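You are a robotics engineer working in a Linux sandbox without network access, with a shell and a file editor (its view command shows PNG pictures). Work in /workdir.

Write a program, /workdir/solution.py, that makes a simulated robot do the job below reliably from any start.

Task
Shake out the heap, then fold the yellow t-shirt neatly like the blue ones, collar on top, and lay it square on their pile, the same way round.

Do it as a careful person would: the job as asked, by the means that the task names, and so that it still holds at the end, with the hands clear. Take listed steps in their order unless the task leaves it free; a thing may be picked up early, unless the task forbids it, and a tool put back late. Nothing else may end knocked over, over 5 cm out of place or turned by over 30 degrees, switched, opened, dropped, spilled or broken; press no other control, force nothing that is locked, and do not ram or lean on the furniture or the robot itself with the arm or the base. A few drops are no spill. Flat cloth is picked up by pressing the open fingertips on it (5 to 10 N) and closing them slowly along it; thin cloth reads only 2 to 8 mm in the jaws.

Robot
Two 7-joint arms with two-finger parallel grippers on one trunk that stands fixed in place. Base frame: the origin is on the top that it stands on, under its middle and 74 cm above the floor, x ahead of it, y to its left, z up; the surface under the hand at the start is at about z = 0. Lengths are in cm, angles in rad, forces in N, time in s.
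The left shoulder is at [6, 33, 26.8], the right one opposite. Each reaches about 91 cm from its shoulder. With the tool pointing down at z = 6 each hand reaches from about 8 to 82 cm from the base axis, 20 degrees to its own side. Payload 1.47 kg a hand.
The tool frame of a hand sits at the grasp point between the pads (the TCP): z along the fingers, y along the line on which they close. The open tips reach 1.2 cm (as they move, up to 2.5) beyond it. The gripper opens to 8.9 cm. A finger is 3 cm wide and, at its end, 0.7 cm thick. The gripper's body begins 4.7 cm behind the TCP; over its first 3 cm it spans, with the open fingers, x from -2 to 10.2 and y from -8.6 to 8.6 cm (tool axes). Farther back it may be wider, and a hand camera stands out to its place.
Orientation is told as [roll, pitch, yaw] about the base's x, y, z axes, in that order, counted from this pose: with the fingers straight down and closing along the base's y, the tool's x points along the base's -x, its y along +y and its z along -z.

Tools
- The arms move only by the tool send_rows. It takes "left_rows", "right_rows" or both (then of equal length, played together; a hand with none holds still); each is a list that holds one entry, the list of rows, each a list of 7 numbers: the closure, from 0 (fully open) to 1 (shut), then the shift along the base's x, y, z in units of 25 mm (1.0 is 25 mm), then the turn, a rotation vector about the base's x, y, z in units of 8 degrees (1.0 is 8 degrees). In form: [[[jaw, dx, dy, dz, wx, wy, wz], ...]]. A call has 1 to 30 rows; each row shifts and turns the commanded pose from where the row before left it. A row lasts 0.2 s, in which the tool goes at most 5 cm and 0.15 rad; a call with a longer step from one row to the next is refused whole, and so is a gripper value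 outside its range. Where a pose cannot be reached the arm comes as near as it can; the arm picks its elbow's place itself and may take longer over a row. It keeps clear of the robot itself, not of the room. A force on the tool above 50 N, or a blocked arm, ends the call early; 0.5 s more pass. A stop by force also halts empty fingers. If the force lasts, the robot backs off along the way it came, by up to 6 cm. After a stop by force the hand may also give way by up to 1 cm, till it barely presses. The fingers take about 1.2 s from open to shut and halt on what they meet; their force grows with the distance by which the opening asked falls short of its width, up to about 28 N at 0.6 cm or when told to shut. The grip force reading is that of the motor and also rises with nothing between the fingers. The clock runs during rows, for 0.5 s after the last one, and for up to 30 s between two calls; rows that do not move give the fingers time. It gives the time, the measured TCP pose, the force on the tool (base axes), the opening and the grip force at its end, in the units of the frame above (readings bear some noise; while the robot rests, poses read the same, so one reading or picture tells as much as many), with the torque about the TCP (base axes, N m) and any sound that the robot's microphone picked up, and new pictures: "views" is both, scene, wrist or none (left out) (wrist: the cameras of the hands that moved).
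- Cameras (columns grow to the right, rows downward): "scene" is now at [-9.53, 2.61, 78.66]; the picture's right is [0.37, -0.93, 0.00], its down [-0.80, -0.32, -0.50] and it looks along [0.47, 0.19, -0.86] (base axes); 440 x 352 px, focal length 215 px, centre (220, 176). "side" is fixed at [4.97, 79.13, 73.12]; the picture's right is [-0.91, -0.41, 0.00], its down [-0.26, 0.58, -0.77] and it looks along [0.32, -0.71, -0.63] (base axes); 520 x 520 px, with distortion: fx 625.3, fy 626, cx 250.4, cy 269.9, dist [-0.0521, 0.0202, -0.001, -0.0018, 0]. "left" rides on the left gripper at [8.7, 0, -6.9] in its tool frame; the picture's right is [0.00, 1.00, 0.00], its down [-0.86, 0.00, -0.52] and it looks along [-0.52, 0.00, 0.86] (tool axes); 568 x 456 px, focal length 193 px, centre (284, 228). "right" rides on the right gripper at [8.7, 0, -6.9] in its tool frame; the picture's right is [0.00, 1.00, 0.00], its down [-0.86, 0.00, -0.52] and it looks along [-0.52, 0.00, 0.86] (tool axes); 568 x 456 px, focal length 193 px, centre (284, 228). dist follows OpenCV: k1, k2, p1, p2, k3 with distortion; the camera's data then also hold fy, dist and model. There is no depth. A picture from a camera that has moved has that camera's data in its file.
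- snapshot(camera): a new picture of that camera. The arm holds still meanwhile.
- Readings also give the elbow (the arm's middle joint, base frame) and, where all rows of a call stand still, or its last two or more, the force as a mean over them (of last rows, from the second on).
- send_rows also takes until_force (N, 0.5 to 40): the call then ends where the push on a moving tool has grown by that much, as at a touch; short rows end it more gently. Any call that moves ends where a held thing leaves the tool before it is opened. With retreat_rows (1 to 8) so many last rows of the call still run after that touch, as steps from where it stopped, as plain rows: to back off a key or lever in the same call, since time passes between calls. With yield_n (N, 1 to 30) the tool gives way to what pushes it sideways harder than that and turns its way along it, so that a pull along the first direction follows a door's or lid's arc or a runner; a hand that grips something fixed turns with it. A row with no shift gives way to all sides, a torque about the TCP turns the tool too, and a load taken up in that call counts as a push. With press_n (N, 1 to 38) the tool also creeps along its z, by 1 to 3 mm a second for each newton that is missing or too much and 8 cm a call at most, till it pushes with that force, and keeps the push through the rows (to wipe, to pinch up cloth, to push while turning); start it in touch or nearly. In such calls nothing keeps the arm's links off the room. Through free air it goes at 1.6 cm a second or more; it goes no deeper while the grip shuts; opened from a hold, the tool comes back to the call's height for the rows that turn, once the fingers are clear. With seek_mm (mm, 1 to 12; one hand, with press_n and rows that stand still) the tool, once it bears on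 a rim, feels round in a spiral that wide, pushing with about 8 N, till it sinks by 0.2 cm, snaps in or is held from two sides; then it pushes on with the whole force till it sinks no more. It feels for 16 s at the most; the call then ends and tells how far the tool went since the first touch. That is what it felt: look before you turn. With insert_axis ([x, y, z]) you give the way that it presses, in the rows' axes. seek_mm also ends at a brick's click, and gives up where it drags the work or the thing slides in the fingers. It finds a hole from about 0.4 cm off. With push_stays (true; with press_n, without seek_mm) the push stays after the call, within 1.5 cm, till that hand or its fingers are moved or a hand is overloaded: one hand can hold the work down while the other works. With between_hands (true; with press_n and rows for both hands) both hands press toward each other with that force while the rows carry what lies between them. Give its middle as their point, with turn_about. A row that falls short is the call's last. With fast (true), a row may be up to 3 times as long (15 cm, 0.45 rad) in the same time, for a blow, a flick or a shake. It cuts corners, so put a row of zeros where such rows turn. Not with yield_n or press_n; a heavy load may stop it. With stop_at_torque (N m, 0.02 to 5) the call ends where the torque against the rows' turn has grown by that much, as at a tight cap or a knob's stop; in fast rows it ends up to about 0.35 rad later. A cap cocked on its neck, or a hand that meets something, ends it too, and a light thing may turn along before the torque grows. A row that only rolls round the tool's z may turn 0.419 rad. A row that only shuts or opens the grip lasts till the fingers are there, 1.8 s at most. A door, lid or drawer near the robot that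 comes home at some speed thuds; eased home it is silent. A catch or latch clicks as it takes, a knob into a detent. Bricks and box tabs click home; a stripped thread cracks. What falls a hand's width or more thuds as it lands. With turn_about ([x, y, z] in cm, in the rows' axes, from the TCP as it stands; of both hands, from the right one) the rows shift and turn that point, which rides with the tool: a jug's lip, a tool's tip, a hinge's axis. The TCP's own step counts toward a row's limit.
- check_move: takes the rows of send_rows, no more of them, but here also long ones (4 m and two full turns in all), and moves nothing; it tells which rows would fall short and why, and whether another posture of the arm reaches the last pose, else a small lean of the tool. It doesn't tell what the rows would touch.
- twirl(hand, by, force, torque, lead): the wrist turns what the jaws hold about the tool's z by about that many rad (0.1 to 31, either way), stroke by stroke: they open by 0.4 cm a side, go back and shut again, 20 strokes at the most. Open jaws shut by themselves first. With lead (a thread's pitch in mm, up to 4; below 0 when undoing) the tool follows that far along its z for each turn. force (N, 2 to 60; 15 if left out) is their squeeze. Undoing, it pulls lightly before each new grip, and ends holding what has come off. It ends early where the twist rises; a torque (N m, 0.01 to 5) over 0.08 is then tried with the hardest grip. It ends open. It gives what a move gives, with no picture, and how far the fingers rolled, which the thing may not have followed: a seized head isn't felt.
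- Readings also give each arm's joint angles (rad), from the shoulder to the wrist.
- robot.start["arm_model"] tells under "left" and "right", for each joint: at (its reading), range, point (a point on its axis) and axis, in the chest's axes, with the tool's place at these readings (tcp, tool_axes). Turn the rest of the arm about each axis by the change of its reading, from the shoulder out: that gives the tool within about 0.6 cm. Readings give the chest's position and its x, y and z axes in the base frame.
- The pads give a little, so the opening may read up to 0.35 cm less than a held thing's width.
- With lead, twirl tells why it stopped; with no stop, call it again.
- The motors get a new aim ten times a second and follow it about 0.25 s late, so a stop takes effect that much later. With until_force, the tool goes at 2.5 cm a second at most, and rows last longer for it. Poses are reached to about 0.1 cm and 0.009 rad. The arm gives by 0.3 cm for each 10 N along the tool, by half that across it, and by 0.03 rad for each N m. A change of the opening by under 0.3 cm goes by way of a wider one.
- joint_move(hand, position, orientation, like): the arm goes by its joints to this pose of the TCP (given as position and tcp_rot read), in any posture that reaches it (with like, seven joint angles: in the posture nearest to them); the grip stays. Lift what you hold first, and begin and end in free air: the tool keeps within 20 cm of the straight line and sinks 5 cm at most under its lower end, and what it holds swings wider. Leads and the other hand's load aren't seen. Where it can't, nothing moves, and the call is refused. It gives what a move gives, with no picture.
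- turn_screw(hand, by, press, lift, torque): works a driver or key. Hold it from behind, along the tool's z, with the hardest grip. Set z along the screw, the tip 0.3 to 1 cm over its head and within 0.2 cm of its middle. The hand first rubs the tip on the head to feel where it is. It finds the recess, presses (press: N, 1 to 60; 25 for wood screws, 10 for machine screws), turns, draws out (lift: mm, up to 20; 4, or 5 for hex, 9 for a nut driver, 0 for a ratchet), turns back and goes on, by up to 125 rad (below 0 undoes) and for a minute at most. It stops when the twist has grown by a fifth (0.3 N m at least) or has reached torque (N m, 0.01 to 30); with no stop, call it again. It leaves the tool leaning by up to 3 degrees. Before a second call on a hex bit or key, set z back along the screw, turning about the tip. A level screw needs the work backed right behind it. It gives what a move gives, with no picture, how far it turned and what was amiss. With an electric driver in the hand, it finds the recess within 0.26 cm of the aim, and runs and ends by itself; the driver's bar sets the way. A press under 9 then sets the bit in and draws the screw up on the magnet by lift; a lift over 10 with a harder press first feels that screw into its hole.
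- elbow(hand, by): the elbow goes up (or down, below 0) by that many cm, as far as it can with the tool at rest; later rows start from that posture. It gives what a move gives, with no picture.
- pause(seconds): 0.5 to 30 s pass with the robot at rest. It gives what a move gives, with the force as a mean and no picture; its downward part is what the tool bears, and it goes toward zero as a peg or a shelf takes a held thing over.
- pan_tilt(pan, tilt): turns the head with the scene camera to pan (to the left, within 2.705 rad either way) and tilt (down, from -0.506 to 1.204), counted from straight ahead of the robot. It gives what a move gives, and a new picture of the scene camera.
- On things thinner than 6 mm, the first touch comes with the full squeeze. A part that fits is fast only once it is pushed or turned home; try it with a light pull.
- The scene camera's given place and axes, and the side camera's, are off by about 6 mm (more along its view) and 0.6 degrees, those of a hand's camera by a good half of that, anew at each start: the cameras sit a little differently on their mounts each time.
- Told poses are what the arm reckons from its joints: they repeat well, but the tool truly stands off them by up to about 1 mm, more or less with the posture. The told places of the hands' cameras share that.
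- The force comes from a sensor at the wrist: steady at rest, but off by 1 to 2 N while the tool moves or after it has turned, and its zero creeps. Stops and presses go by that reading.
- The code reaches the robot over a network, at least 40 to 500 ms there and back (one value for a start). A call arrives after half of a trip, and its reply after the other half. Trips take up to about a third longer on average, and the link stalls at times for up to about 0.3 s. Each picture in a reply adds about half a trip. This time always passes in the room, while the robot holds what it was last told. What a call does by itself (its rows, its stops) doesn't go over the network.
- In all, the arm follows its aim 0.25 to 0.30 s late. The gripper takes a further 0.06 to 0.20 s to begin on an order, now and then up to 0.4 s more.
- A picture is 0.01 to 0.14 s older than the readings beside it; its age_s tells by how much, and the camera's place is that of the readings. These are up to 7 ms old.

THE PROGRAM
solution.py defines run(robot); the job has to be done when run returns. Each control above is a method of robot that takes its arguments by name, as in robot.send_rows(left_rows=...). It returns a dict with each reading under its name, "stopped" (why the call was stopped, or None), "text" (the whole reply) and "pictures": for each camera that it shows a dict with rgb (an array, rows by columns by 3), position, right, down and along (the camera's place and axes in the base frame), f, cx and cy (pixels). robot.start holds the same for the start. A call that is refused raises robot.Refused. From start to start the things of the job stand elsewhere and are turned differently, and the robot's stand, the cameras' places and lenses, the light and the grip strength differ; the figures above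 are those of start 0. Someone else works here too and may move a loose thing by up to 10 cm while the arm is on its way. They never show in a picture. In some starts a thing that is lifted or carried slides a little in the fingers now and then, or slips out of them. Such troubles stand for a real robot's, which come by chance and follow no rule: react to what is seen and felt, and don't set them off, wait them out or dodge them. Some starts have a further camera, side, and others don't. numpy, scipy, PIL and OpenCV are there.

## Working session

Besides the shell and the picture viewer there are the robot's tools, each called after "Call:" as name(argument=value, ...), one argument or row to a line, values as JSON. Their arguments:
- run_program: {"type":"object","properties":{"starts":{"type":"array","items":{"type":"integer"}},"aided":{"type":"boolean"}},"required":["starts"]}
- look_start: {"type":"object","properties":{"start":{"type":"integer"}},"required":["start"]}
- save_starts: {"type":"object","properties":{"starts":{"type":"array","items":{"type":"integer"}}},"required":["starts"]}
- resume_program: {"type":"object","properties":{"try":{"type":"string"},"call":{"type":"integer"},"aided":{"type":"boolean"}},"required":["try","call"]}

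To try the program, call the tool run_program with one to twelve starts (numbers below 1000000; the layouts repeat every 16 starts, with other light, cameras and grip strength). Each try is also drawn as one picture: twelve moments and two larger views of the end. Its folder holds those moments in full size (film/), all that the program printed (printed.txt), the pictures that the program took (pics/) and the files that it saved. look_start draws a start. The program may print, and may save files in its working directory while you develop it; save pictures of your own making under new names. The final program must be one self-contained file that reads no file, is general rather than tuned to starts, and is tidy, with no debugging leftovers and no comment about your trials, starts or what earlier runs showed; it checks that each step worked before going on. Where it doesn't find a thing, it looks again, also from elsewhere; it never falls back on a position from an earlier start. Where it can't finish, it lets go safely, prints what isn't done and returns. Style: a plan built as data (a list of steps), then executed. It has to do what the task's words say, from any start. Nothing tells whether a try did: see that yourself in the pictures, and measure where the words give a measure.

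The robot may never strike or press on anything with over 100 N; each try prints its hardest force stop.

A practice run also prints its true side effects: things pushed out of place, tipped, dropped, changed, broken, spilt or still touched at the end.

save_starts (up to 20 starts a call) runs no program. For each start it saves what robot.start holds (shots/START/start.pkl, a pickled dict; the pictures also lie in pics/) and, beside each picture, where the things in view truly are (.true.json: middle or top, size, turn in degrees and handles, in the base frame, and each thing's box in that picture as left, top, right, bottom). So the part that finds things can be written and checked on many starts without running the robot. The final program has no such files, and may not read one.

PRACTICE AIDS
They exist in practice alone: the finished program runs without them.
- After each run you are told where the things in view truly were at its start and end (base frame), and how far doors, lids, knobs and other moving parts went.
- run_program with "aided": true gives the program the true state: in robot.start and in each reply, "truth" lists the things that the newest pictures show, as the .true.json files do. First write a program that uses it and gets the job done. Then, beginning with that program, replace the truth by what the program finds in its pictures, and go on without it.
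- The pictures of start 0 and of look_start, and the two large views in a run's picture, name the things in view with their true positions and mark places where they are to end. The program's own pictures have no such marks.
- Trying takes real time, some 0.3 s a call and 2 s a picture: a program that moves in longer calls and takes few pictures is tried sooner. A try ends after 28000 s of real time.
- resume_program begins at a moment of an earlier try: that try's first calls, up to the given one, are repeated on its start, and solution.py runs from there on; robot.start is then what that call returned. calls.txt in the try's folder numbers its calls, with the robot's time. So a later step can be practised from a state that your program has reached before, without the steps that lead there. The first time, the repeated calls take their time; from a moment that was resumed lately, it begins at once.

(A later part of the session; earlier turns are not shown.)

```bash
cd /workdir; cat src/job.py
```

```text
# ---------------------------------------------------------------- looking, pinching, spreading

Grip = namedtuple("Grip", "spot inward yaw")
PRESS = 9.0
LOOK_HEIGHTS = (42.0, 45.0, 48.0)
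SEARCH = [(36, 15), (36, 50), (36, -15), (22, 80), (55, 15), (18, 5), (55, 60)]
AGAIN, ANEW = "the same step again", "from the heap"


class Job:
    """The robot and what it knows so far."""

    def __init__(self, robot):
        self.robot, self.arms = robot, Arms(robot)
        self.table = self.view = self.shirt = self.doubted = None
        self.holder, self.by_corner, self.hang = "right", True, None
        self.end_to_take, self.tried = None, []
        self.lays, self.refusals = 0, Counter()
        self.frame = self.framed = self.packet = None
        self.board = self.top_shirt = self.load = None
        self.pile_out = False

    def picture(self, hand):
        reply = self.robot.snapshot(camera=hand)
        trace_truth(reply)
        return View(reply["pictures"][hand])

    def parked(self, hand, beside):
        """A place where a hand is out of the other's way and sight."""
        y = max(beside[1] + 38.0, 50.0) if hand == "left" else min(beside[1] - 42.0, -18.0)
        return Pose([32.0, y, 38.0], SIDE[hand] * 0.7, 0.0)

    def look(self, centre, height=42.0, nod=0.2, back=8.0, alone=False):
        """A view from above by the left hand; the right one goes aside unless it is to be left alone."""
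        spot = between("left", [min(centre[0] - back, self.arms.wall - 14.0), centre[1]], 24.0, 54.0)
        goals = {"left": Pose(at(spot, height), wound("left", spot, 0.0), 0.0, nod)}
        self.arms.travel(goals if alone else {**goals, "right": self.parked("right", spot)})
        return self.picture("left")

    def see_shirt(self, centre, z=0.5):
        """Looks where the shirt should be, and elsewhere if it is not all in view there."""
        for centre in [centre, *SEARCH]:
            for height in LOOK_HEIGHTS:
                view = self.look(centre, height=height).at_height(z)
                shirt = view.shirt()
                if shirt is None:
                    break
                if view.shows_whole(shirt) or height == LOOK_HEIGHTS[-1]:
                    self.view, self.shirt = view, shirt
                    return shirt
                centre = shirt.centre
        raise Setback("the yellow shirt is not to be seen")

    def shows_front(self):
        return area(self.view.print_on(self.shirt)) > 15.0

    def grip(self, hand, spot, inward, closing, later=(), **wishes):
        return Grip(spot, inward, self.arms.best_yaw(hand, spot, closing, later, **wishes))

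    def still_there(self, hand, spot):
        """Whether the hovering hand sees the shirt's outline near a spot as it was seen before. A doubt is dropped
        where a fresh look from above has led to the same spot."""
        view = self.picture(hand)
        near = view.seen & self.view.seen & within(spot, 5.5)
        cloth = near & self.shirt.mask & (distance_to(self.view.yellow < 0.2) > 1.5)
        if not cloth.any() or (self.doubted is not None and np.linalg.norm(spot - self.doubted) < 2.0):
            self.doubted = None
            return True
        alike = view.yellow > np.median(view.yellow[cloth]) - 0.15
        gone, come = area(cloth & ~alike), area(near & alike & (distance_to(self.shirt.mask) > 2.0))
        trace("hover", hand, gone, come)
        self.doubted = spot if gone > 6.0 or come > 10.0 else None
        return self.doubted is None

    def pinch(self, grips, floor=0.0):
        """Presses the half open fingertips on the cloth and shuts them along it. The finger that is farther in stays
        on its spot, so that the other one scoops the edge and the rest of the shirt is not drawn along."""
        arms = self.arms

        def opened(grip, z):
            closing = across(direction(grip.yaw))
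            start = grip.spot - (1 - PINCH_JAW) * JAW_SPAN / 2 * (closing @ grip.inward) * closing
            return Pose(at(start, floor + z), grip.yaw, PINCH_JAW)

        def shut(hand, z):
            return arms.skimming(hand, Pose(at(grips[hand].spot - 0.2 * grips[hand].inward, floor + z), grips[hand].yaw, 1.0))

        arms.travel({h: opened(g, 13.0) for h, g in grips.items()}, height=floor + 13.0)
        hand = next(iter(grips))
        if not self.still_there(hand, grips[hand].spot):
            raise Setback("the shirt is no longer where it was seen", AGAIN)
        for _ in range(3):
            arms.follow([{h: opened(g, 2.2) for h, g in grips.items()}], touching=True)
            unloaded, depths = {h: arms.push_back(h) for h in grips}, dict.fromkeys(grips, 0.4)

            def pressing():
                return {h: arms.skimming(h, opened(g, -depths[h])) for h, g in grips.items()}

            for rows in (4, 1, 1, 1):
                arms.follow([{**pressing(), "rows": rows}], touching=True)
                lacking = {h: PRESS - (arms.push_back(h) - unloaded[h]) for h in grips}
                depths = {h: depths[h] + 0.06 * lacking[h] for h in grips}
                if max(lacking.values()) < 4.0:
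                    break
            arms.follow([pressing(), {**{h: shut(h, 0.25 - depths[h]) for h in grips}, "rows": 7},
                         {**{h: shut(h, 0.35 - depths[h]) for h in grips}, "rows": 3}], touching=True)
            grips = {h: g._replace(spot=g.spot + g.inward) for h, g in grips.items() if not arms.holds(h)}
            if not grips:
                return
            trace("missed", list(grips))
            arms.follow([arms.shifted(grips, [0.0, 0.0, 1.2], jaw=PINCH_JAW)], touching=True)
        raise Setback("the fingers did not catch the cloth", AGAIN)

    def carry(self, path, **options):
        """Follows a path with cloth in the hands that it moves, and makes sure that they still have it."""
        went_through = self.arms.follow(path, touching=True, **options)
        if not all(self.arms.holds(h) for h in HANDS if h in path[0]):
            raise Setback("the cloth slipped out of the fingers")
        return went_through

    def let_go(self, hands, jaw=0.55):
        self.arms.follow([self.arms.shifted(hands, jaw=jaw)], touching=True)
        self.arms.follow([self.arms.shifted(hands, [0.0, 0.0, 9.0])])

    def put_down(self, hands):
        """Lowers whatever these hands hold, opens them and lifts them clear."""
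        arms = self.arms
        for hand in hands:
            if arms.holds(hand) and arms.pose[hand].p[2] > 14.0:
                arms.follow([{hand: arms.pose[hand].but(p=at(arms.pose[hand].p, 14.0))}], touching=True)
        arms.follow([arms.shifted(hands, jaw=0.3)], touching=True)
        arms.follow([{h: pose.but(p=at(between(OTHER[h], pose.p[:2], 21.0, math.inf), max(pose.p[2], 18.0)))
                      for h, pose in arms.shifted(hands).items()}], touching=True)

    def stroke_out(self, ways, z, length=3.0):
        """Lets go while each hand moves on its way, so that the trailing finger turns down the edge that was in the jaws."""
        arms = self.arms
        path = [{h: arms.skimming(h, Pose(at(arms.pose[h].p[:2] + along * way, height), arms.pose[h].yaw, 0.72))
                 for h, way in ways.items()} for along, height in ((0.5, z + 0.3), (0.5 + length, z), (0.5 + length, z + 9.0))]
        arms.follow([{**path[0], "rows": 3}, {**path[1], "rows": 3}, path[2]], touching=True)

    def shake(self, hands, by):
        here, there = self.arms.shifted(hands), self.arms.shifted(hands, np.array(by))
        self.carry([there, there, here, here] * 2, step=14.5, fast=True)

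    def take_pair(self, tips, bite, end, angle):
        """Pinches two tips of the outline, closing along the line between them, for a spread that ends at a place and heading."""
        line = tips["left"] - tips["right"]
        turn, half = wrap(angle - heading(line)), np.linalg.norm(line) / 2 * direction(angle)
        grips = {}
        for hand, tip in tips.items():
            inward = -self.shirt.outward(tip)
            later = [(at(stop + SIDE[hand] * half, 5.0), turn) for stop in (end, np.array([self.table.wall - 48.0, end[1]]))]
            grips[hand] = self.grip(hand, tip + bite * inward, inward, heading(line), later)
        self.pinch(grips)

    def spread(self, start, end, drop, slack):
        """Lifts the shirt in both hands, draws it taut, shakes it and lays it down: the end that hangs lowest, by
        `drop`, touches the table below `start`, and the hands go on to `end`."""
        self.lays += 1
        way = unit(end - start)
        bar = Bar(self.arms)
        angle = heading(across(way) * np.sign(way[0]))
        aloft = np.array([self.table.wall - 33.0, (start[1] + end[1]) / 2])
        path = bar.to(at((bar.middle[:2] + aloft) / 2, 28.0), width=min(max(bar.width - 1.0, 25.0), slack))
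        self.carry(path + bar.to(at(aloft, drop + 7.0), angle))
        self.carry(bar.to(width=self.table.length + 12.0), step=0.4, until_force=1.5)
        bar = Bar(self.arms)
        trace("taut", bar.width)
        self.carry(bar.to(width=bar.width - 0.6))
        self.shake(HANDS, [9.0, 0.0, 0.0])
        left_over = max(drop + 1.0 - np.linalg.norm(end - start), 0.0)
        self.carry(bar.to(at(start, drop + 4.0)) + bar.to(at(start + 6.0 * way, drop - 3.0))
                   + bar.to(at(end - 3.0 * way, 4.0 + left_over)) + bar.to(at(end, 1.5 + left_over / 3)), step=4.0)

    def worst(self, check, flaws, leniency):
        """The worst of some flaws, each given as a share of what is allowed, or None if all pass. Each refusal widens
        the limits of that check a little."""
        worst = max(flaws, key=flaws.get)
        trace("JUDGE", check, self.refusals[check], {k[-22:]: round(float(v), 2) for k, v in flaws.items()})
        if flaws[worst] <= 1.0 + leniency * self.refusals[check]:
            return None
        self.refusals[check] += 1
        return worst


# ---------------------------------------------------------------- the steps: finding things


def survey(job):
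    """Finds the heap, the wall, the pile and whatever else lies on the table."""
    pictures = job.robot.start["pictures"]
    found = [View(pictures[name], 3.0, name in HANDS).shirt() for name in ("scene", *HANDS) if name in pictures]
    found = [shape for shape in found if shape]
    job.see_shirt(max(found, key=lambda shape: shape.area).centre if found else SEARCH[0])
    views, y = [job.view], job.shirt.centre[1]
    for x, aside in ((44.0, 0.0), (50.0, 20.0), (55.0, 35.0)):
        views.append(job.look([x, max(y, 5.0) + aside], height=44.0, back=0.0))
        wall = views[-1].far_edge()
        if wall:
            break
    else:
        raise Setback("the far edge of the table is not to be seen")
    job.arms.wall = wall
    glimpses = [shape.centre for shape in (view.at_height(PILE_TOP).blue_shirts() for view in views) if shape]
    see_pile(job, glimpses[0] if glimpses else np.array([20.0, y + 55.0]), 0.0)
    clutter = np.any([view.clutter() for view in views], axis=0)
    clutter &= ~np.any([patch for patch in patches(clutter, 0.0) if (patch & job.board.mask()).any()] + [job.board.mask()], axis=0)
    folded = Box(job.top_shirt.centre, job.top_shirt.angle, job.top_shirt.length + 1.0, job.top_shirt.width + 1.0)
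    job.table = Table(wall, clutter, job.board, folded)
    trace("table", wall, job.table.right_rim, job.table.lane, fmt(job.table.site), fmt(folded))
    keep("survey", views[0], [], None, [corners(job.table.site), corners(job.board)], extra=job.table.fixed)


def see_pile(job, centre, about):
    """Looks at the pile from above, and for it elsewhere if it is not where it should be."""
    for centre in [centre, *SEARCH[::-1]]:
        for _ in range(3):
            view = job.look(centre, height=44.0, nod=0.12, back=0.0)
            shirts = view.at_height(PILE_TOP).blue_shirts()
            if shirts is None:
                break
            found = find_pile(view, about)
            if found and np.linalg.norm(shirts.centre - centre) < 7.0:
                job.board, job.top_shirt = found
                trace("pile", fmt(job.board), fmt(job.top_shirt))
                keep("pile", view.at_height(PILE_TOP), [], shirts, [corners(b) for b in found])
                return
            centre = shirts.centre
    raise Setback("the pile is not to be seen")


# ---------------------------------------------------------------- the steps: from heap to flat

NEAR_RIGHT, NEAR_LEFT, TRAIL = unit([-0.5, -1.0]), unit([-0.5, 1.0]), direction(-0.55)
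MOST_LAYS = 7


def start_anew(job, reason, end=None):
    """The Setback that has the shirt taken up again. `end` points to a corner that is known to lie free, as the right
    hand would take it: a shirt that this hand holds by its left sleeve comes to lie on its front."""
    job.end_to_take, job.by_corner = end, end is not None
    return Setback(reason, make_room)


def pick_up(job):
    """One hand takes the loose end of the heap, or the corner that was chosen for it. With no loose end, it takes the
    top layer in the middle."""
    shirt, end = job.see_shirt(job.shirt.centre, 1.0), job.end_to_take
    tips, looseness, job.hang = shirt.outline, shirt.looseness(), job.table.length
    compact = end is None and looseness.max() < 2.8
    if compact:
        tips, looseness = shirt.points, -np.linalg.norm(shirt.points - shirt.centre, axis=1)
        job.by_corner, job.hang = False, 0.72 * job.table.length
    easy = {h: (abs(from_shoulder(h, tips) - 49.0) < 29.0) & (from_shoulder(OTHER[h], tips) > 17.0) for h in HANDS}
    failures = sum(np.linalg.norm(tips - spot, axis=1) < 3.0 for spot in job.tried)
    barred = (read(job.table.room, tips) < 2.5) | ~(easy["left"] | easy["right"]) | (failures > 1)
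    for hand in HANDS[::-1]:
        best = np.argmax((looseness if end is None else tips @ (end * [1, -SIDE[hand]])) - 100.0 * barred)
        if easy[hand][best]:
            break
    job.holder, job.lays, job.refusals["flat"] = hand, 0, 0
    tip, out = tips[best], np.zeros(2) if compact else shirt.outward(tips[best])
    keep("heap", job.view, [tip, tip - 2 * out], shirt)
    job.tried.append(tip)
    job.arms.travel({OTHER[hand]: job.parked(OTHER[hand], max(tip, hanging_place(job), key=lambda xy: -SIDE[hand] * xy[1]))})
    job.pinch({hand: job.grip(hand, tip - 2.0 * out, -out, heading(out) + math.pi / 2, strictness=0.5)})


def hanging_place(job):
    return np.array([job.table.wall - 36.0, min(job.table.right_rim + 26.0, 32.0)])


def shake_out(job):
    """The shirt is held up till it hangs free, and shaken."""
    hand, arms, spot = job.holder, job.arms, hanging_place(job)
    now = arms.pose[hand]
    yaws = [wound(hand, spot, heading(TRAIL) + turn) for turn in (0.0, math.pi)]
    yaw = min(yaws, key=lambda yaw: abs(yaw - now.yaw) + 10 * (abs(yaw - bearing(hand, spot)) > ROLL_RANGE))
    lifted = now.but(p=at(between(OTHER[hand], now.p[:2], 22.0, math.inf), max(now.p[2] + 2.0, 12.0)))
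    job.carry([{hand: lifted}, {hand: Pose(at(spot, job.table.length + 10.0), yaw, 1.0)}])
    job.shake([hand], [0.0, 0.0, -8.0])
    arms.raise_elbow(hand)
    job.tried = []


def trail(job, *stops):
    """Draws the hanging shirt along, through (distance, height) stops."""
    pose = job.arms.pose[job.holder]
    job.carry([{job.holder: pose.but(p=at(hanging_place(job) + along * TRAIL, z))} for along, z in stops], step=4.0)


def trail_out(job):
    """The shirt is lowered so that its lowest corner lies out on the table. Unless the right hand has it by a corner
    already, it is let go, and taken up again by this one."""
    trail(job, (-2.0, job.hang + 6.0), (4.0, job.hang - 1.0), (27.0, job.hang - 25.0))
    if job.holder == "right" and job.by_corner:
        return None
    job.put_down([job.holder])
    job.end_to_take, job.by_corner = -TRAIL, True
    return pick_up


def see_lowest(job):
    """The corner at the end of the trailing shirt, or None if it is too near to the hand that holds the shirt."""
    for aside in (8.0, 2.0):
        view = job.look(hanging_place(job) + aside * LEFT, height=38.0, alone=True).at_height(1.0)
        if view.shirt():
            job.view, job.shirt = view, view.shirt()
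            tip = job.shirt.extreme(-TRAIL)
            return tip if np.linalg.norm(tip - job.arms.pose["right"].p[:2]) > 23.0 else None
    raise Setback("the trailing shirt is not to be seen")


def take_lowest(job):
    """The left hand takes the corner that hung lowest."""
    arms, table, tip = job.arms, job.table, see_lowest(job)
    if tip is None:
        trail(job, (33.0, table.length - 37.0))
        tip = see_lowest(job)
    if tip is None:
        job.by_corner, job.hang = False, 0.65 * table.length
        raise Setback("the shirt hangs too short for both hands")
    out = unit(job.shirt.outward(tip) - TRAIL)
    keep("line", job.view, [tip, tip - 2 * out], job.shirt)
    later = [(at([table.wall - 44.0, table.lane + table.length / 2], 5.0), wrap(math.pi / 2 - heading(-TRAIL)))]
    job.pinch({"left": job.grip("left", tip - 2.0 * job.shirt.outward(tip), -out, heading(out) + math.pi / 2, later, strictness=0.5)})
    high, line = arms.pose["right"].p, arms.pose["left"].p - arms.pose["right"].p
    level = high[:2] + unit(line[:2]) * (np.linalg.norm(line) - 1.0)
    job.carry([{"left": arms.pose["left"].but(p=at(between("left", level, 20.0, EASY_REACH - 3.0), high[2] - 2.0))}])


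def lay_corner_to_corner(job):
    """Held by two opposite corners, the shirt lies down as a triangle, with its collar edge free."""
    end, job.lays = np.array([job.table.wall - 44.0, job.table.lane]), 0
    job.spread(end + 33.0 * direction(-0.12), end, 0.66 * job.table.length, 0.92 * job.table.length)
    job.let_go(HANDS)
    job.see_shirt(end + [14.0, 0.0])
    keep("diag", job.view, [], job.shirt)
    if hem_corners(job):
        job.lays += 1
        return lay_by_hem


def sleeve_tips(job):
    """The tips of the sleeves, by the hand that takes each. The collar is on the triangle's far side after the first
    lay, and toward the robot after any other."""
    shirt, body = job.shirt, job.table.body
    collar = Box([shirt.extreme(-AHEAD)[0] + 2.0, shirt.centre[1]], 0.0, 0.0, body)
    if job.lays <= 1:
        collar, misfit = shirt.collar(body)
        trace("collar", fmt(collar), round(misfit, 2), shirt.area)
        if misfit > 0.45 or collar.axis[0] > 0.3:
            raise start_anew(job, "the collar does not lie free", AHEAD)
    along, aside = collar.local(shirt.outline)
    barred = (np.hypot(along, aside) > 0.88 * body) | (read(job.table.room, shirt.outline) < 2.2)
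    right, left = sorted((shirt.outline[np.argmax(side * aside - 0.27 * along - 100.0 * barred)] for side in (1, -1)), key=lambda tip: tip[1])
    if left[1] - right[1] < 10.0 or max(from_shoulder("left", left), from_shoulder("right", right)) > EASY_REACH + 2.0:
        raise start_anew(job, "the sleeves cannot both be taken", AHEAD)
    return {"left": left, "right": right}


def lay_by_sleeves(job):
    """Held by both sleeves and laid toward the robot, the shirt has its hem open on the far side."""
    if job.lays >= MOST_LAYS:
        raise start_anew(job, "the shirt will not lie open", NEAR_RIGHT)
    table = job.table
    job.see_shirt(job.shirt.centre)
    tips = sleeve_tips(job)
    keep("sleeves", job.view, list(tips.values()), job.shirt)
    y = min(table.lane, table.right_rim + 25.0)
    end = np.array([26.0, y])
    job.take_pair(tips, 2.2, end, math.pi / 2)
    job.spread(np.array([table.wall - 12.0, y]), end, table.length - 10.0, 0.85 * table.length)
    job.let_go(HANDS)


def hem_corners(job):
    """The two far corners, if the shirt ends there as squarely and as wide as its hem does."""
    shirt, body = job.shirt, job.table.body
    tips = {h: shirt.extreme(direction(SIDE[h] * 0.7)) for h in HANDS}
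    line = tips["left"] - tips["right"]
    hem = Box((tips["left"] + tips["right"]) / 2, heading(line) - math.pi / 2, body, np.linalg.norm(line))
    beyond = hem.local(MAP_XY)[0]
    cloth, square = shirt.mask & (beyond > -body / 2), hem.mask() & (beyond < 0.0)
    likeness = area(cloth & square) / area(cloth | square)
    trace("hem", round(hem.width, 1), round(likeness, 2), round(shirt.area), round(hem.angle, 2))
    fits = 0.75 * body < hem.width < 1.1 * body and likeness > 0.8 and abs(hem.angle) < 0.45
    return tips if fits and shirt.area > 0.75 * body ** 2 else None


def lay_by_hem(job):
    """Held by the hem and laid away from the robot, the shirt lies flat on its front."""
    site = job.table.site
    if job.lays > MOST_LAYS:
        raise start_anew(job, "the shirt will not lie smooth", NEAR_RIGHT)
    job.see_shirt([site.centre[0] - 2.0, job.shirt.centre[1]])
    tips = hem_corners(job)
    keep("open", job.view, list((tips or {}).values()), job.shirt)
    if job.shirt.area < 0.7 * job.table.body ** 2:
        raise start_anew(job, "the shirt lies bunched", AHEAD)
    if tips is None:
        raise Setback("the hem does not lie open", lay_by_sleeves)
    end = site.place(site.length / 2 - 2.0)
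    job.take_pair(tips, 2.4, end, site.angle + math.pi / 2)
    job.spread(site.place(1.5 - site.length / 2), end, site.length - 4.5, job.table.body)
    job.stroke_out({h: unit(SIDE[h] * across(site.axis) + 0.3 * site.axis) for h in HANDS}, 0.65)


def check_flat(job):
    """The shirt has to lie back up and smooth, collar toward the robot, with its sleeves, sides and corners out."""
    site = job.table.site
    shirt = job.see_shirt(site.centre)
    frame = frame_of(shirt, site.angle)
    job.frame, job.framed = frame, shirt
    trace("flat", fmt(frame), "site", fmt(site), round(shirt.area))
    keep("flat", job.view, [], shirt, [corners(frame)])
    if job.shows_front():
        raise start_anew(job, "the shirt lies with its front up", NEAR_LEFT)
    (along, aside), half, sides = frame.local(shirt.outline), frame.width / 2, (1, -1)
    corner = min((along + side * aside).max() for side in sides)
    waist = min(shirt.edge(frame, along=u, side=side, band=0.4) for u in np.linspace(0.0, 0.43, 8) * frame.length for side in sides)
    sleeve = min((side * aside)[along < 0.0].max() for side in sides)
    lower_body = Box(frame.place(0.2 * frame.length - 1.0), frame.angle, 0.6 * frame.length - 2.0, site.width + 4.0)
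    of_cloth = {"a corner of the hem is turned in": (frame.length / 2 + half - corner) / 1.85,
                "a side is drawn in": (half - waist) / 0.95,
                "a sleeve is turned in": (half + 5.1 - sleeve) / 3.0,
                "the shirt lies narrow": (site.width - frame.width) / 2.5,
                "the shirt is creased": job.view.creases(shirt, lower_body.mask()) / 16.0}
    of_lay = {"the shirt lies short": (site.length - frame.length) / 2.2,
              "the shirt lies out of place": max(np.linalg.norm(frame.centre - site.centre) / 3.5, abs(frame.angle - site.angle) / 0.14)}
    flaw = job.worst("flat", {**of_cloth, **of_lay}, 0.2)
    if flaw:
        raise Setback(flaw, lay_by_sleeves if max(of_cloth.values()) > 1.0 else lay_by_hem)


def frame_of(shirt, about):
    """The Box of the flat shirt's body, from the tips of the collar to the hem."""
    frame = Box.around(shirt.outline, about)
    frame = Box(frame.centre, about, frame.length, frame.width)
    for _ in range(4):
        along, aside = frame.local(shirt.outline)
        tips = [np.argmin(along + 100.0 * (abs(side * aside - 6.0) > 4.5)) for side in (1, -1)]
        collar = along[tips].mean()
        hem = np.mean([shirt.edge(frame, aside=offset) for offset in (-6.0, -3.0, 0.0, 3.0, 6.0)])
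        stations = collar + np.linspace(0.55, 0.92, 10) * (hem - collar)
        edges = {side: np.array([shirt.edge(frame, along=u, side=side, band=0.5) for u in stations]) for side in (1, -1)}
        middles = (edges[1] - edges[-1]) / 2
        slope, offset = np.polyfit([*stations, *[collar] * 6], [*middles, *[aside[tips].mean()] * 6], 1)
        middle = (collar + hem) / 2
        frame = Box(frame.place(middle, offset + slope * middle), frame.angle + slope, hem - collar,
                    float(np.median(edges[1] + edges[-1])))
    return frame
```

```bash
cd /workdir; cat src/fold.py src/plan.py
```

```text
# ---------------------------------------------------------------- the steps: folding

Flap = namedtuple("Flap", "along out fold pull")
FLAP_BITE, SHOULDER_BITE, FOLD_LINE = 2.4, 3.4, 1.15


def see_frame(job):
    """Looks at the shirt, and keeps the frame of its body on it."""
    shirt = job.see_shirt(job.frame.centre)
    job.frame, job.framed = job.framed.follow(job.frame, shirt), shirt


def flaps_out(job, side):
    """What is still to be turned over on one side, by the hand that takes it when both do: the sleeve, the hem's corner."""
    frame, half = job.frame, job.table.folded.width / 2
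    near, far = HANDS[::side]
    flaps = {}
    stations = np.linspace(-0.4, -0.1, 13) * frame.length
    outs = np.array([job.shirt.edge(frame, along=u, side=side, band=1.5) for u in stations])
    if outs.max() > half + 4.0:
        room = read(job.table.room, frame.place(stations, side * (outs + 0.5)))
        best = np.argmin(0.5 * abs(stations + frame.length / 4) - outs + 4.0 * np.maximum(2.2 - room, 0.0))
        flaps[near] = Flap(stations[best], outs[best] - FLAP_BITE, half + 0.2, 0.0)
    along, aside = frame.local(job.shirt.outline)
    corner = np.argmax(along + 1.5 * side * aside)
    out = side * aside[corner]
    if out > half + 4.0:
        flaps[far] = Flap(along[corner] - 2.0, out - FLAP_BITE, half - (0.3 if side < 0 else 1.0), min(frame.length / 2 - along[corner], 2.2))
    elif out > max(half + 1.3, outs.min() + 0.8) and not flaps:
        flaps[far] = Flap(along[corner] - 2.5, out - FLAP_BITE, half - 2.3, 0.0)
    return flaps


def turn_flaps(job, side, flaps):
    """Takes the shirt's edge at each flap and lays it over toward the middle."""
    frame, arms = job.frame, job.arms
    inward = -side * across(frame.axis)
    for hand in HANDS:
        if hand not in flaps:
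            arms.travel({hand: job.parked(hand, frame.centre)})
    grips, paths = {}, {}
    for hand, flap in flaps.items():
        spot, radius = frame.place(flap.along, side * flap.out), max(flap.out - flap.fold, 2.0)
        grips[hand] = job.grip(hand, spot, inward, heading(inward), [(at(spot + 2 * radius * inward, 2.0), 0.0)])
        trace("flap", side, np.round(flap, 1), hand, round(grips[hand].yaw, 2))
        paths[hand] = [Pose(at(spot + share * (radius * inward + flap.pull / 2 * frame.axis), z), grips[hand].yaw, 1.0)
                       for share, z in ((0.35, 0.6 * radius + 0.5), (1.0, 0.85 * radius + 0.7), (1.7, 0.5 * radius + 1.2), (2.0, 1.7))]
    job.pinch(grips)
    job.carry([{h: path[i] for h, path in paths.items()} for i in range(4)], step=2.0)
    job.stroke_out(dict.fromkeys(flaps, inward), 1.6)


def fold_side(job, side):
    """Folds one side onto the back: the right one with both hands if they reach, else the sleeve and then the hem."""
    half = job.table.folded.width / 2
    for turns_left in (3, 2, 1, 0):
        see_frame(job)
        trace("side", side, fmt(job.frame), profile(job))
        keep("side", job.view, [], job.shirt, [corners(Box(job.frame.centre, job.frame.angle, job.frame.length, 2 * half))])
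        flaps = flaps_out(job, side)
        if not flaps or not turns_left:
            break
        spots = {h: job.frame.place(flap.along, side * flap.out) for h, flap in flaps.items()}
        if side > 0 or len(flaps) < 2 or max(from_shoulder(h, spot) for h, spot in spots.items()) > EASY_REACH - 1.0:
            first = next(iter(flaps))
            flaps = {"left" if side > 0 or from_shoulder("right", spots[first]) > 72.0 else "right": flaps[first]}
        turn_flaps(job, side, flaps)
    edges = [job.shirt.edge(job.frame, along=u, side=side, band=0.4) for u in np.linspace(-0.38, 0.44, 15) * job.frame.length]
    flaw = job.worst("side", {"the folded side sticks out": (max(edges) - half) / 1.9,
                              "the side is folded in too far": (half - min(edges)) / 2.8}, 0.12)
    if flaw:
        raise start_anew(job, flaw)


def fold_right_side(job):
    fold_side(job, -1)


def fold_left_side(job):
    fold_side(job, 1)


def end_grips(job, frame, bite, later):
    """Grips for both hands at the near end of a frame, the cameras turned away from each other."""
    grips = {}
    for hand in HANDS:
        aside = SIDE[hand] * GRIP_SPREAD
        spot = frame.place(bite - job.shirt.edge(frame, aside=aside, side=-1, band=1.0), aside)
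        grips[hand] = job.grip(hand, spot, frame.axis, frame.angle, later(hand), camera=frame.angle + SIDE[hand] * math.pi / 2)
    return grips


def fold_across(job):
    """Both hands lay the collar end over onto the hem."""
    see_frame(job)
    frame, strip = job.frame, Box.around(job.shirt.outline, job.frame.angle)
    flaw = job.worst("side", {"the strip is not drawn out": (frame.length - strip.length) / 2.0,
                              "the strip is not straight": (1.0 - job.shirt.area / strip.length / strip.width) / 0.12}, 0.12)
    if flaw:
        raise start_anew(job, flaw)
    grips = end_grips(job, frame, SHOULDER_BITE, lambda h: [(at(frame.place(frame.length / 2 - 5.0, SIDE[h] * GRIP_SPREAD), 2.0), 0.0)])
    keep("strip", job.view, [g.spot for g in grips.values()], job.shirt, [corners(frame)])
    job.pinch(grips)
    radii = {h: FOLD_LINE - frame.local(job.arms.pose[h].p[:2])[0] - 1.0 for h in HANDS}
    job.carry([{h: Pose(at(frame.place(FOLD_LINE + share * radii[h], SIDE[h] * (GRIP_SPREAD + 0.2)), rise * radii[h] + 2.2), grips[h].yaw, 1.0)
                for h in HANDS} for share, rise in ((-0.7, 0.27), (0.0, 0.38), (0.7, 0.24), (1.0, 0.0))], step=3.0)
    job.stroke_out(dict.fromkeys(HANDS, frame.axis), 1.2, 3.5)
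    job.packet = Box(frame.place(frame.length / 4), frame.angle, frame.length / 2, job.table.folded.width)


def see_packet(job):
    shirt = job.see_shirt(job.packet.centre, FOLDED_HEIGHT)
    job.packet = Box.around(shirt.outline, job.packet.angle)
    trace("packet", fmt(job.packet), round(shirt.area / job.packet.length / job.packet.width, 3))
    keep("packet", job.view, [], shirt, [corners(job.packet)])


def packet_flaws(job, packet):
    """How the folded shirt in the last view differs from a neat one of the blue shirts' size."""
    shirt, folded = job.shirt, job.table.folded
    front = job.view.print_on(shirt)
    if area(front) < 25.0:
        return {"the front is not on top": math.inf}
    aside = packet.local(MAP_XY[front].mean(0))[1]
    plain = (Box(packet.place(-2.0), packet.angle, packet.length - 4.0, packet.width).mask()
             & ~within(packet.place(packet.length / 2 - 1.0), 9.5) & ~Box(packet.place(-packet.length / 2, aside), packet.angle, 12.0, 6.0).mask())
    run = np.linspace(-0.42, 0.42, 15)
    edges = [[shirt.edge(packet, side=side, band=0.5, **{way: share * size}) for share in run]
             for way, size in (("along", packet.length), ("aside", packet.width)) for side in (1, -1)]
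    return {"something sticks out": max(max(edge) - np.median(edge) for edge in edges) / 1.45,
            "the folded shirt is too long or short": abs(packet.length - folded.length) / 1.8,
            "the folded shirt is too wide or narrow": abs(packet.width - folded.width) / 1.7,
            "the folded shirt is not square": (1.0 - shirt.area / packet.length / packet.width) / 0.105,
            "the collar is not in the middle": abs(aside) / 1.3,
            "the folded shirt is creased": job.view.creases(shirt, plain) / 21.0}


def check_packet(job):
    """The folded shirt has to be smooth, square and as large as the blue ones, with its collar in the middle on top."""
    see_packet(job)
    flaw = job.worst("packet", packet_flaws(job, job.packet), 0.1)
    if flaw:
        raise start_anew(job, flaw)


# ---------------------------------------------------------------- the steps: the pile

OVER_THE_PILE = [(18.5, 1.5), (15.0, 7.5), (11.0, 13.5), (7.0, 17.5), (3.0, 16.5), (-2.0, 11.0), (-6.5, 5.0)]


def push(job, pushes, glide, turn, clearance):
    """Pushes the board along with the tips of the left hand's open fingers; False if they cannot get down beside it."""
    arms, board = job.arms, job.board
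    way, offset, _ = pushes.contact(glide, turn)

    def stand(share, gap):
        centre, angle = pushes.moved(board.centre @ [1, 1j], board.angle, glide, turn, share)
        spot = centre + np.exp(1j * angle) * (offset - gap * way)
        return np.array([spot.real, spot.imag]), angle + np.angle(way)

    def strain(yaw_offset):
        """How badly the wrist, and the camera beside it, fit at the worst place on the way."""
        worst = 0.0
        for spot, ahead in (stand(share, 0.0) for share in np.linspace(0, 1, 7)):
            column = SHOULDER["left"] - spot
            squeeze = Pose(spot, ahead + yaw_offset, 0.0).girth(unit(column)) + COLUMN_RADIUS + 3.0 - np.linalg.norm(column)
            worst = max(worst, abs(ahead + yaw_offset - bearing("left", spot)) + 0.2 * max(squeeze, 0.0))
        return worst

    spot, ahead = stand(0.0, 0.0)
    yaw_offset = min((wound("left", spot, ahead + flip) - ahead for flip in (0.0, math.pi)), key=strain)

    def pose(share, gap, z):
        spot, ahead = stand(share, gap)
        return {"left": arms.skimming("left", Pose(at(spot, z), ahead + yaw_offset, 0.0, 0.1 * math.cos(yaw_offset)))}

    trace("push", np.round(glide, 1), round(turn, 2), np.round(offset, 1), round(strain(yaw_offset), 2))
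    arms.travel(pose(0.0, clearance, 10.0), height=15.0)
    if not arms.follow([pose(0.0, clearance, -0.9)], step=2.0, until_force=4.0):
        arms.follow([arms.shifted(["left"], [0.0, 0.0, 9.0])])
        return False
    low = -1.15 + arms.aim["left"][0][2] - arms.measured("left")[0][2]
    return arms.follow([pose(share, 0.0, low) for share in np.linspace(0.0, 1.0, 2 + int(abs(glide) / 4))]
                       + [pose(1.0, 2.0, 0.0), pose(1.0, 2.0, 12.0)], step=2.0, touching=True)


def see_board(job, centre, about):
    (see_load if job.load else see_pile)(job, centre, about)


def lies_at(board, goal, near, straight):
    return np.linalg.norm(board.centre - goal.centre) < near and abs(wrap(board.angle - goal.angle)) < straight


def move_board(job, goal, in_the_way=False):
    """Pushes the board, looking again after every push, till it lies at a goal."""
    pushes, clearance = Pushes(job.table, in_the_way), 2.0
    for count in range(9):
        if lies_at(job.board, goal, 1.6 + 0.15 * count, 0.09 + 0.01 * count):
            return
        step = pushes.first(job.board, goal)
        if step is None:
            break
        pushed = push(job, pushes, *step, clearance)
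        clearance = 2.0 if pushed else min(clearance + 1.5, 5.0)
        centre, angle = pushes.moved(job.board.centre @ [1, 1j], job.board.angle, *step, float(pushed))
        see_board(job, np.array([centre.real, centre.imag]), angle)
    if not lies_at(job.board, goal, 3.0, 0.2):
        raise Setback("the pile could not be pushed into place")


def fetch_pile(job):
    """The pile lies beyond the right hand's reach, so it is pushed up to the folded shirt."""
    table = job.table
    see_pile(job, job.board.centre, job.board.angle)
    if not job.pile_out and not lies_at(job.board, table.home, 3.2, 0.22):
        table.home = Box(job.board.centre, job.board.angle, table.home.length, table.home.width)
    job.pile_out = True
    station = table.choose_station(job.packet)
    trace("station", fmt(station))
    move_board(job, station, job.packet.mask())


def load_pile(job):
    """Both hands take the folded edge and lift the shirt onto the pile, so high that it does not drag the blue one along."""
    see_packet(job)
    packet, top = job.packet, job.top_shirt
    if not lies_at(job.board, job.table.choose_station(packet), 4.5, 0.3):
        raise Setback("the shirt and the pile no longer lie together", check_packet)
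    turn, end = wrap(top.angle - packet.angle), 2.4 - packet.length / 2
    gap = -packet.length / 2 - packet.local(job.board.place(job.board.length / 2, np.array([-1, 1]) * GRIP_SPREAD))[0].max()
    trace("gap", gap)
    grips = end_grips(job, packet, np.clip(5.2 - gap, 3.2, 4.4), lambda h: [(at(top.place(end, SIDE[h] * GRIP_SPREAD), 7.0), turn)])
    job.pinch(grips)
    job.load = top
    job.carry([{h: Pose(at(top.place(along, SIDE[h] * (GRIP_SPREAD + 0.2)), PILE_TOP + rise), grips[h].yaw + turn, 1.0) for h in HANDS}
               for along, rise in (*OVER_THE_PILE, (end, 1.7))], step=1.6)
    job.let_go(HANDS, 0.6)


def check_load(job):
    """The shirt has to be still neat, and its edges have to lie over those of the blue one."""
    folded = job.table.folded
    see_load(job, job.board.centre, job.board.angle)
    load = job.load.seen_from(job.top_shirt)
    trace("load", fmt(load))
    off = abs(load.centre + [0.7, 0.0]) + abs(np.array([load.length - folded.length, load.width - folded.width])) / 2
    flaw = job.worst("packet", {**{k: v / 1.2 for k, v in packet_flaws(job, job.load).items()},
                                "the shirt lies off the pile": off.max() / 2.2, "the shirt lies askew": abs(load.angle) / 0.13}, 0.1)
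    if flaw:
        raise start_anew(job, flaw)


def see_load(job, centre, about):
    """Looks at the pile with the yellow shirt on it, from another place too if glare hides a part of it."""
    height, home = PILE_TOP + FOLDED_HEIGHT, job.table.home
    for centre in [centre, *SEARCH[::-1]]:
        sights = []
        for back in (0.0, 0.0, -12.0, 12.0):
            view = job.look(centre, height=44.0, nod=0.12, back=back).at_height(height)
            shirt = view.shirt()
            if shirt is None:
                break
            if view.shows_whole(shirt) and np.linalg.norm(shirt.centre - centre) < 7.0:
                sights.append((view, shirt))
                if shirt.area > 0.83 * job.packet.length * job.packet.width:
                    break
            else:
                centre = shirt.centre
        if sights:
            job.view, job.shirt = max(sights, key=lambda sight: sight[1].area)
            job.load = Box.around(job.shirt.outline, about)
            seen = find_board(job.view, job.shirt, height, about)
            job.board = Box(seen.place((seen.length - home.length) / 2), seen.angle, home.length, home.width)
            trace("loaded", fmt(seen), fmt(job.load))
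            keep("load", job.view, [], job.shirt, [corners(job.board), corners(job.load)])
            return seen
    raise Setback("the pile is not to be seen")


def return_pile(job):
    """The pile is pushed back to where it lay."""
    if not lies_at(job.board, job.table.home, 1.6, 0.09):
        see_board(job, job.board.centre, job.board.angle)
        move_board(job, job.table.home)
    job.pile_out = False


def check_pile(job):
    """The shirt must not have slid off on the way."""
    seen, home = see_load(job, job.board.centre, job.board.angle), job.table.home
    if seen.length > home.length + 2.0 or seen.width > home.width + 2.0:
        raise start_anew(job, "the shirt has slid on the pile")


def make_room(job):
    """Before the shirt is spread anew, it is taken off the pile and the pile is put back."""
    if job.load:
        on_top = job.see_shirt(job.board.centre, PILE_TOP).mask & job.board.mask(-7.0)
        if on_top.any():
            spot, aside = MAP_XY[on_top].mean(0), job.table.site.place(job.table.site.length / 4)
            hand = "right" if from_shoulder("right", spot) < 70.0 else "left"
            job.arms.travel({OTHER[hand]: job.parked(OTHER[hand], spot)})
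            job.pinch({hand: job.grip(hand, spot, np.zeros(2), 0.0, [(at(aside, 14.0), 0.0)], strictness=0.0)}, PILE_TOP + 0.5)
            job.carry([{hand: job.arms.pose[hand].but(p=at(place, z))} for place, z in ((spot, 42.0), (aside, 42.0), (aside, 14.0))])
            job.put_down([hand])
        job.see_shirt(job.table.site.centre)
        job.load = None
    if job.pile_out:
        return_pile(job)


# ---------------------------------------------------------------- the plan

Step = namedtuple("Step", "name action after_setback")
MOST_SETBACKS, MOST_SHAKES = 40, 24

PLAN = [
    Step("look over the table", survey, AGAIN),
    Step("have the pile out of the way", make_room, AGAIN),
    Step("pick up the heap", pick_up, AGAIN),
    Step("shake it out", shake_out, ANEW),
    Step("trail it on the table", trail_out, ANEW),
    Step("take its lowest corner", take_lowest, ANEW),
    Step("lay it out corner to corner", lay_corner_to_corner, ANEW),
    Step("lay it out by the sleeves", lay_by_sleeves, ANEW),
    Step("lay it flat by the hem", lay_by_hem, ANEW),
    Step("see that it lies flat", check_flat, AGAIN),
    Step("fold in the right side", fold_right_side, AGAIN),
    Step("fold in the left side", fold_left_side, AGAIN),
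    Step("fold the collar end over", fold_across, AGAIN),
    Step("see that it is folded neatly", check_packet, AGAIN),
    Step("bring the pile up to it", fetch_pile, AGAIN),
    Step("lay it on the pile", load_pile, ANEW),
    Step("see that it lies square on the pile", check_load, AGAIN),
    Step("put the pile back", return_pile, AGAIN),
    Step("see that it still lies on the pile", check_pile, AGAIN),
]


def recover(job, step, way):
    """Brings the hands into a safe state and tells with which step to go on. A hand that still holds the shirt up
    goes on to shake it out."""
    arms = job.arms
    holding = [hand for hand in (job.holder, OTHER[job.holder]) if arms.holds(hand)]
    if step.action is take_lowest and way == AGAIN:
        way = ANEW
    if way == ANEW and holding and not job.pile_out and step.action is not shake_out:
        job.holder, job.lays = holding[0], 0
        free = OTHER[job.holder]
        arms.follow([arms.shifted([free], jaw=0.3)], touching=True)
        arms.travel({free: job.parked(free, hanging_place(job))})
        return shake_out
    job.put_down(HANDS)
    if way == ANEW:
        return start_anew(job, "").go_to
    return step.action if way == AGAIN else way


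def give_up(job):
    """Lets go, and puts the pile back if it is away."""
    for action in (lambda: job.put_down(HANDS), lambda: job.pile_out and return_pile(job)):
        try:
            action()
        except (Setback, job.robot.Refused) as trouble:
            print(f"while stopping: {trouble}")


def run(robot):
    job, actions = Job(robot), [step.action for step in PLAN]
    index, counts = 0, Counter()
    index = resume(job, index)
    while index < len(PLAN) and counts[Setback] <= MOST_SETBACKS and counts[shake_out] <= MOST_SHAKES:
        step = PLAN[index]
        counts[step.action] += 1
        checkpoint(job, index, step.name)
        try:
            go_to = step.action(job)
        except (Setback, robot.Refused) as trouble:
            print(f"{step.name}: {trouble}")
            trace("SETBACK", step.name, trouble)
            counts[Setback] += 1
            try:
                go_to = recover(job, step, getattr(trouble, "go_to", None) or step.after_setback)
            except (Setback, robot.Refused) as worse:
                print(f"could not recover: {worse}")
                trace("SETBACK in recovery", worse)
                go_to = make_room if step.after_setback == ANEW else step.action
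        index = actions.index(go_to) if go_to else index + 1
    if index < len(PLAN):
        give_up(job)
        print("not done: " + "; ".join(step.name for step in PLAN[index:]))
```

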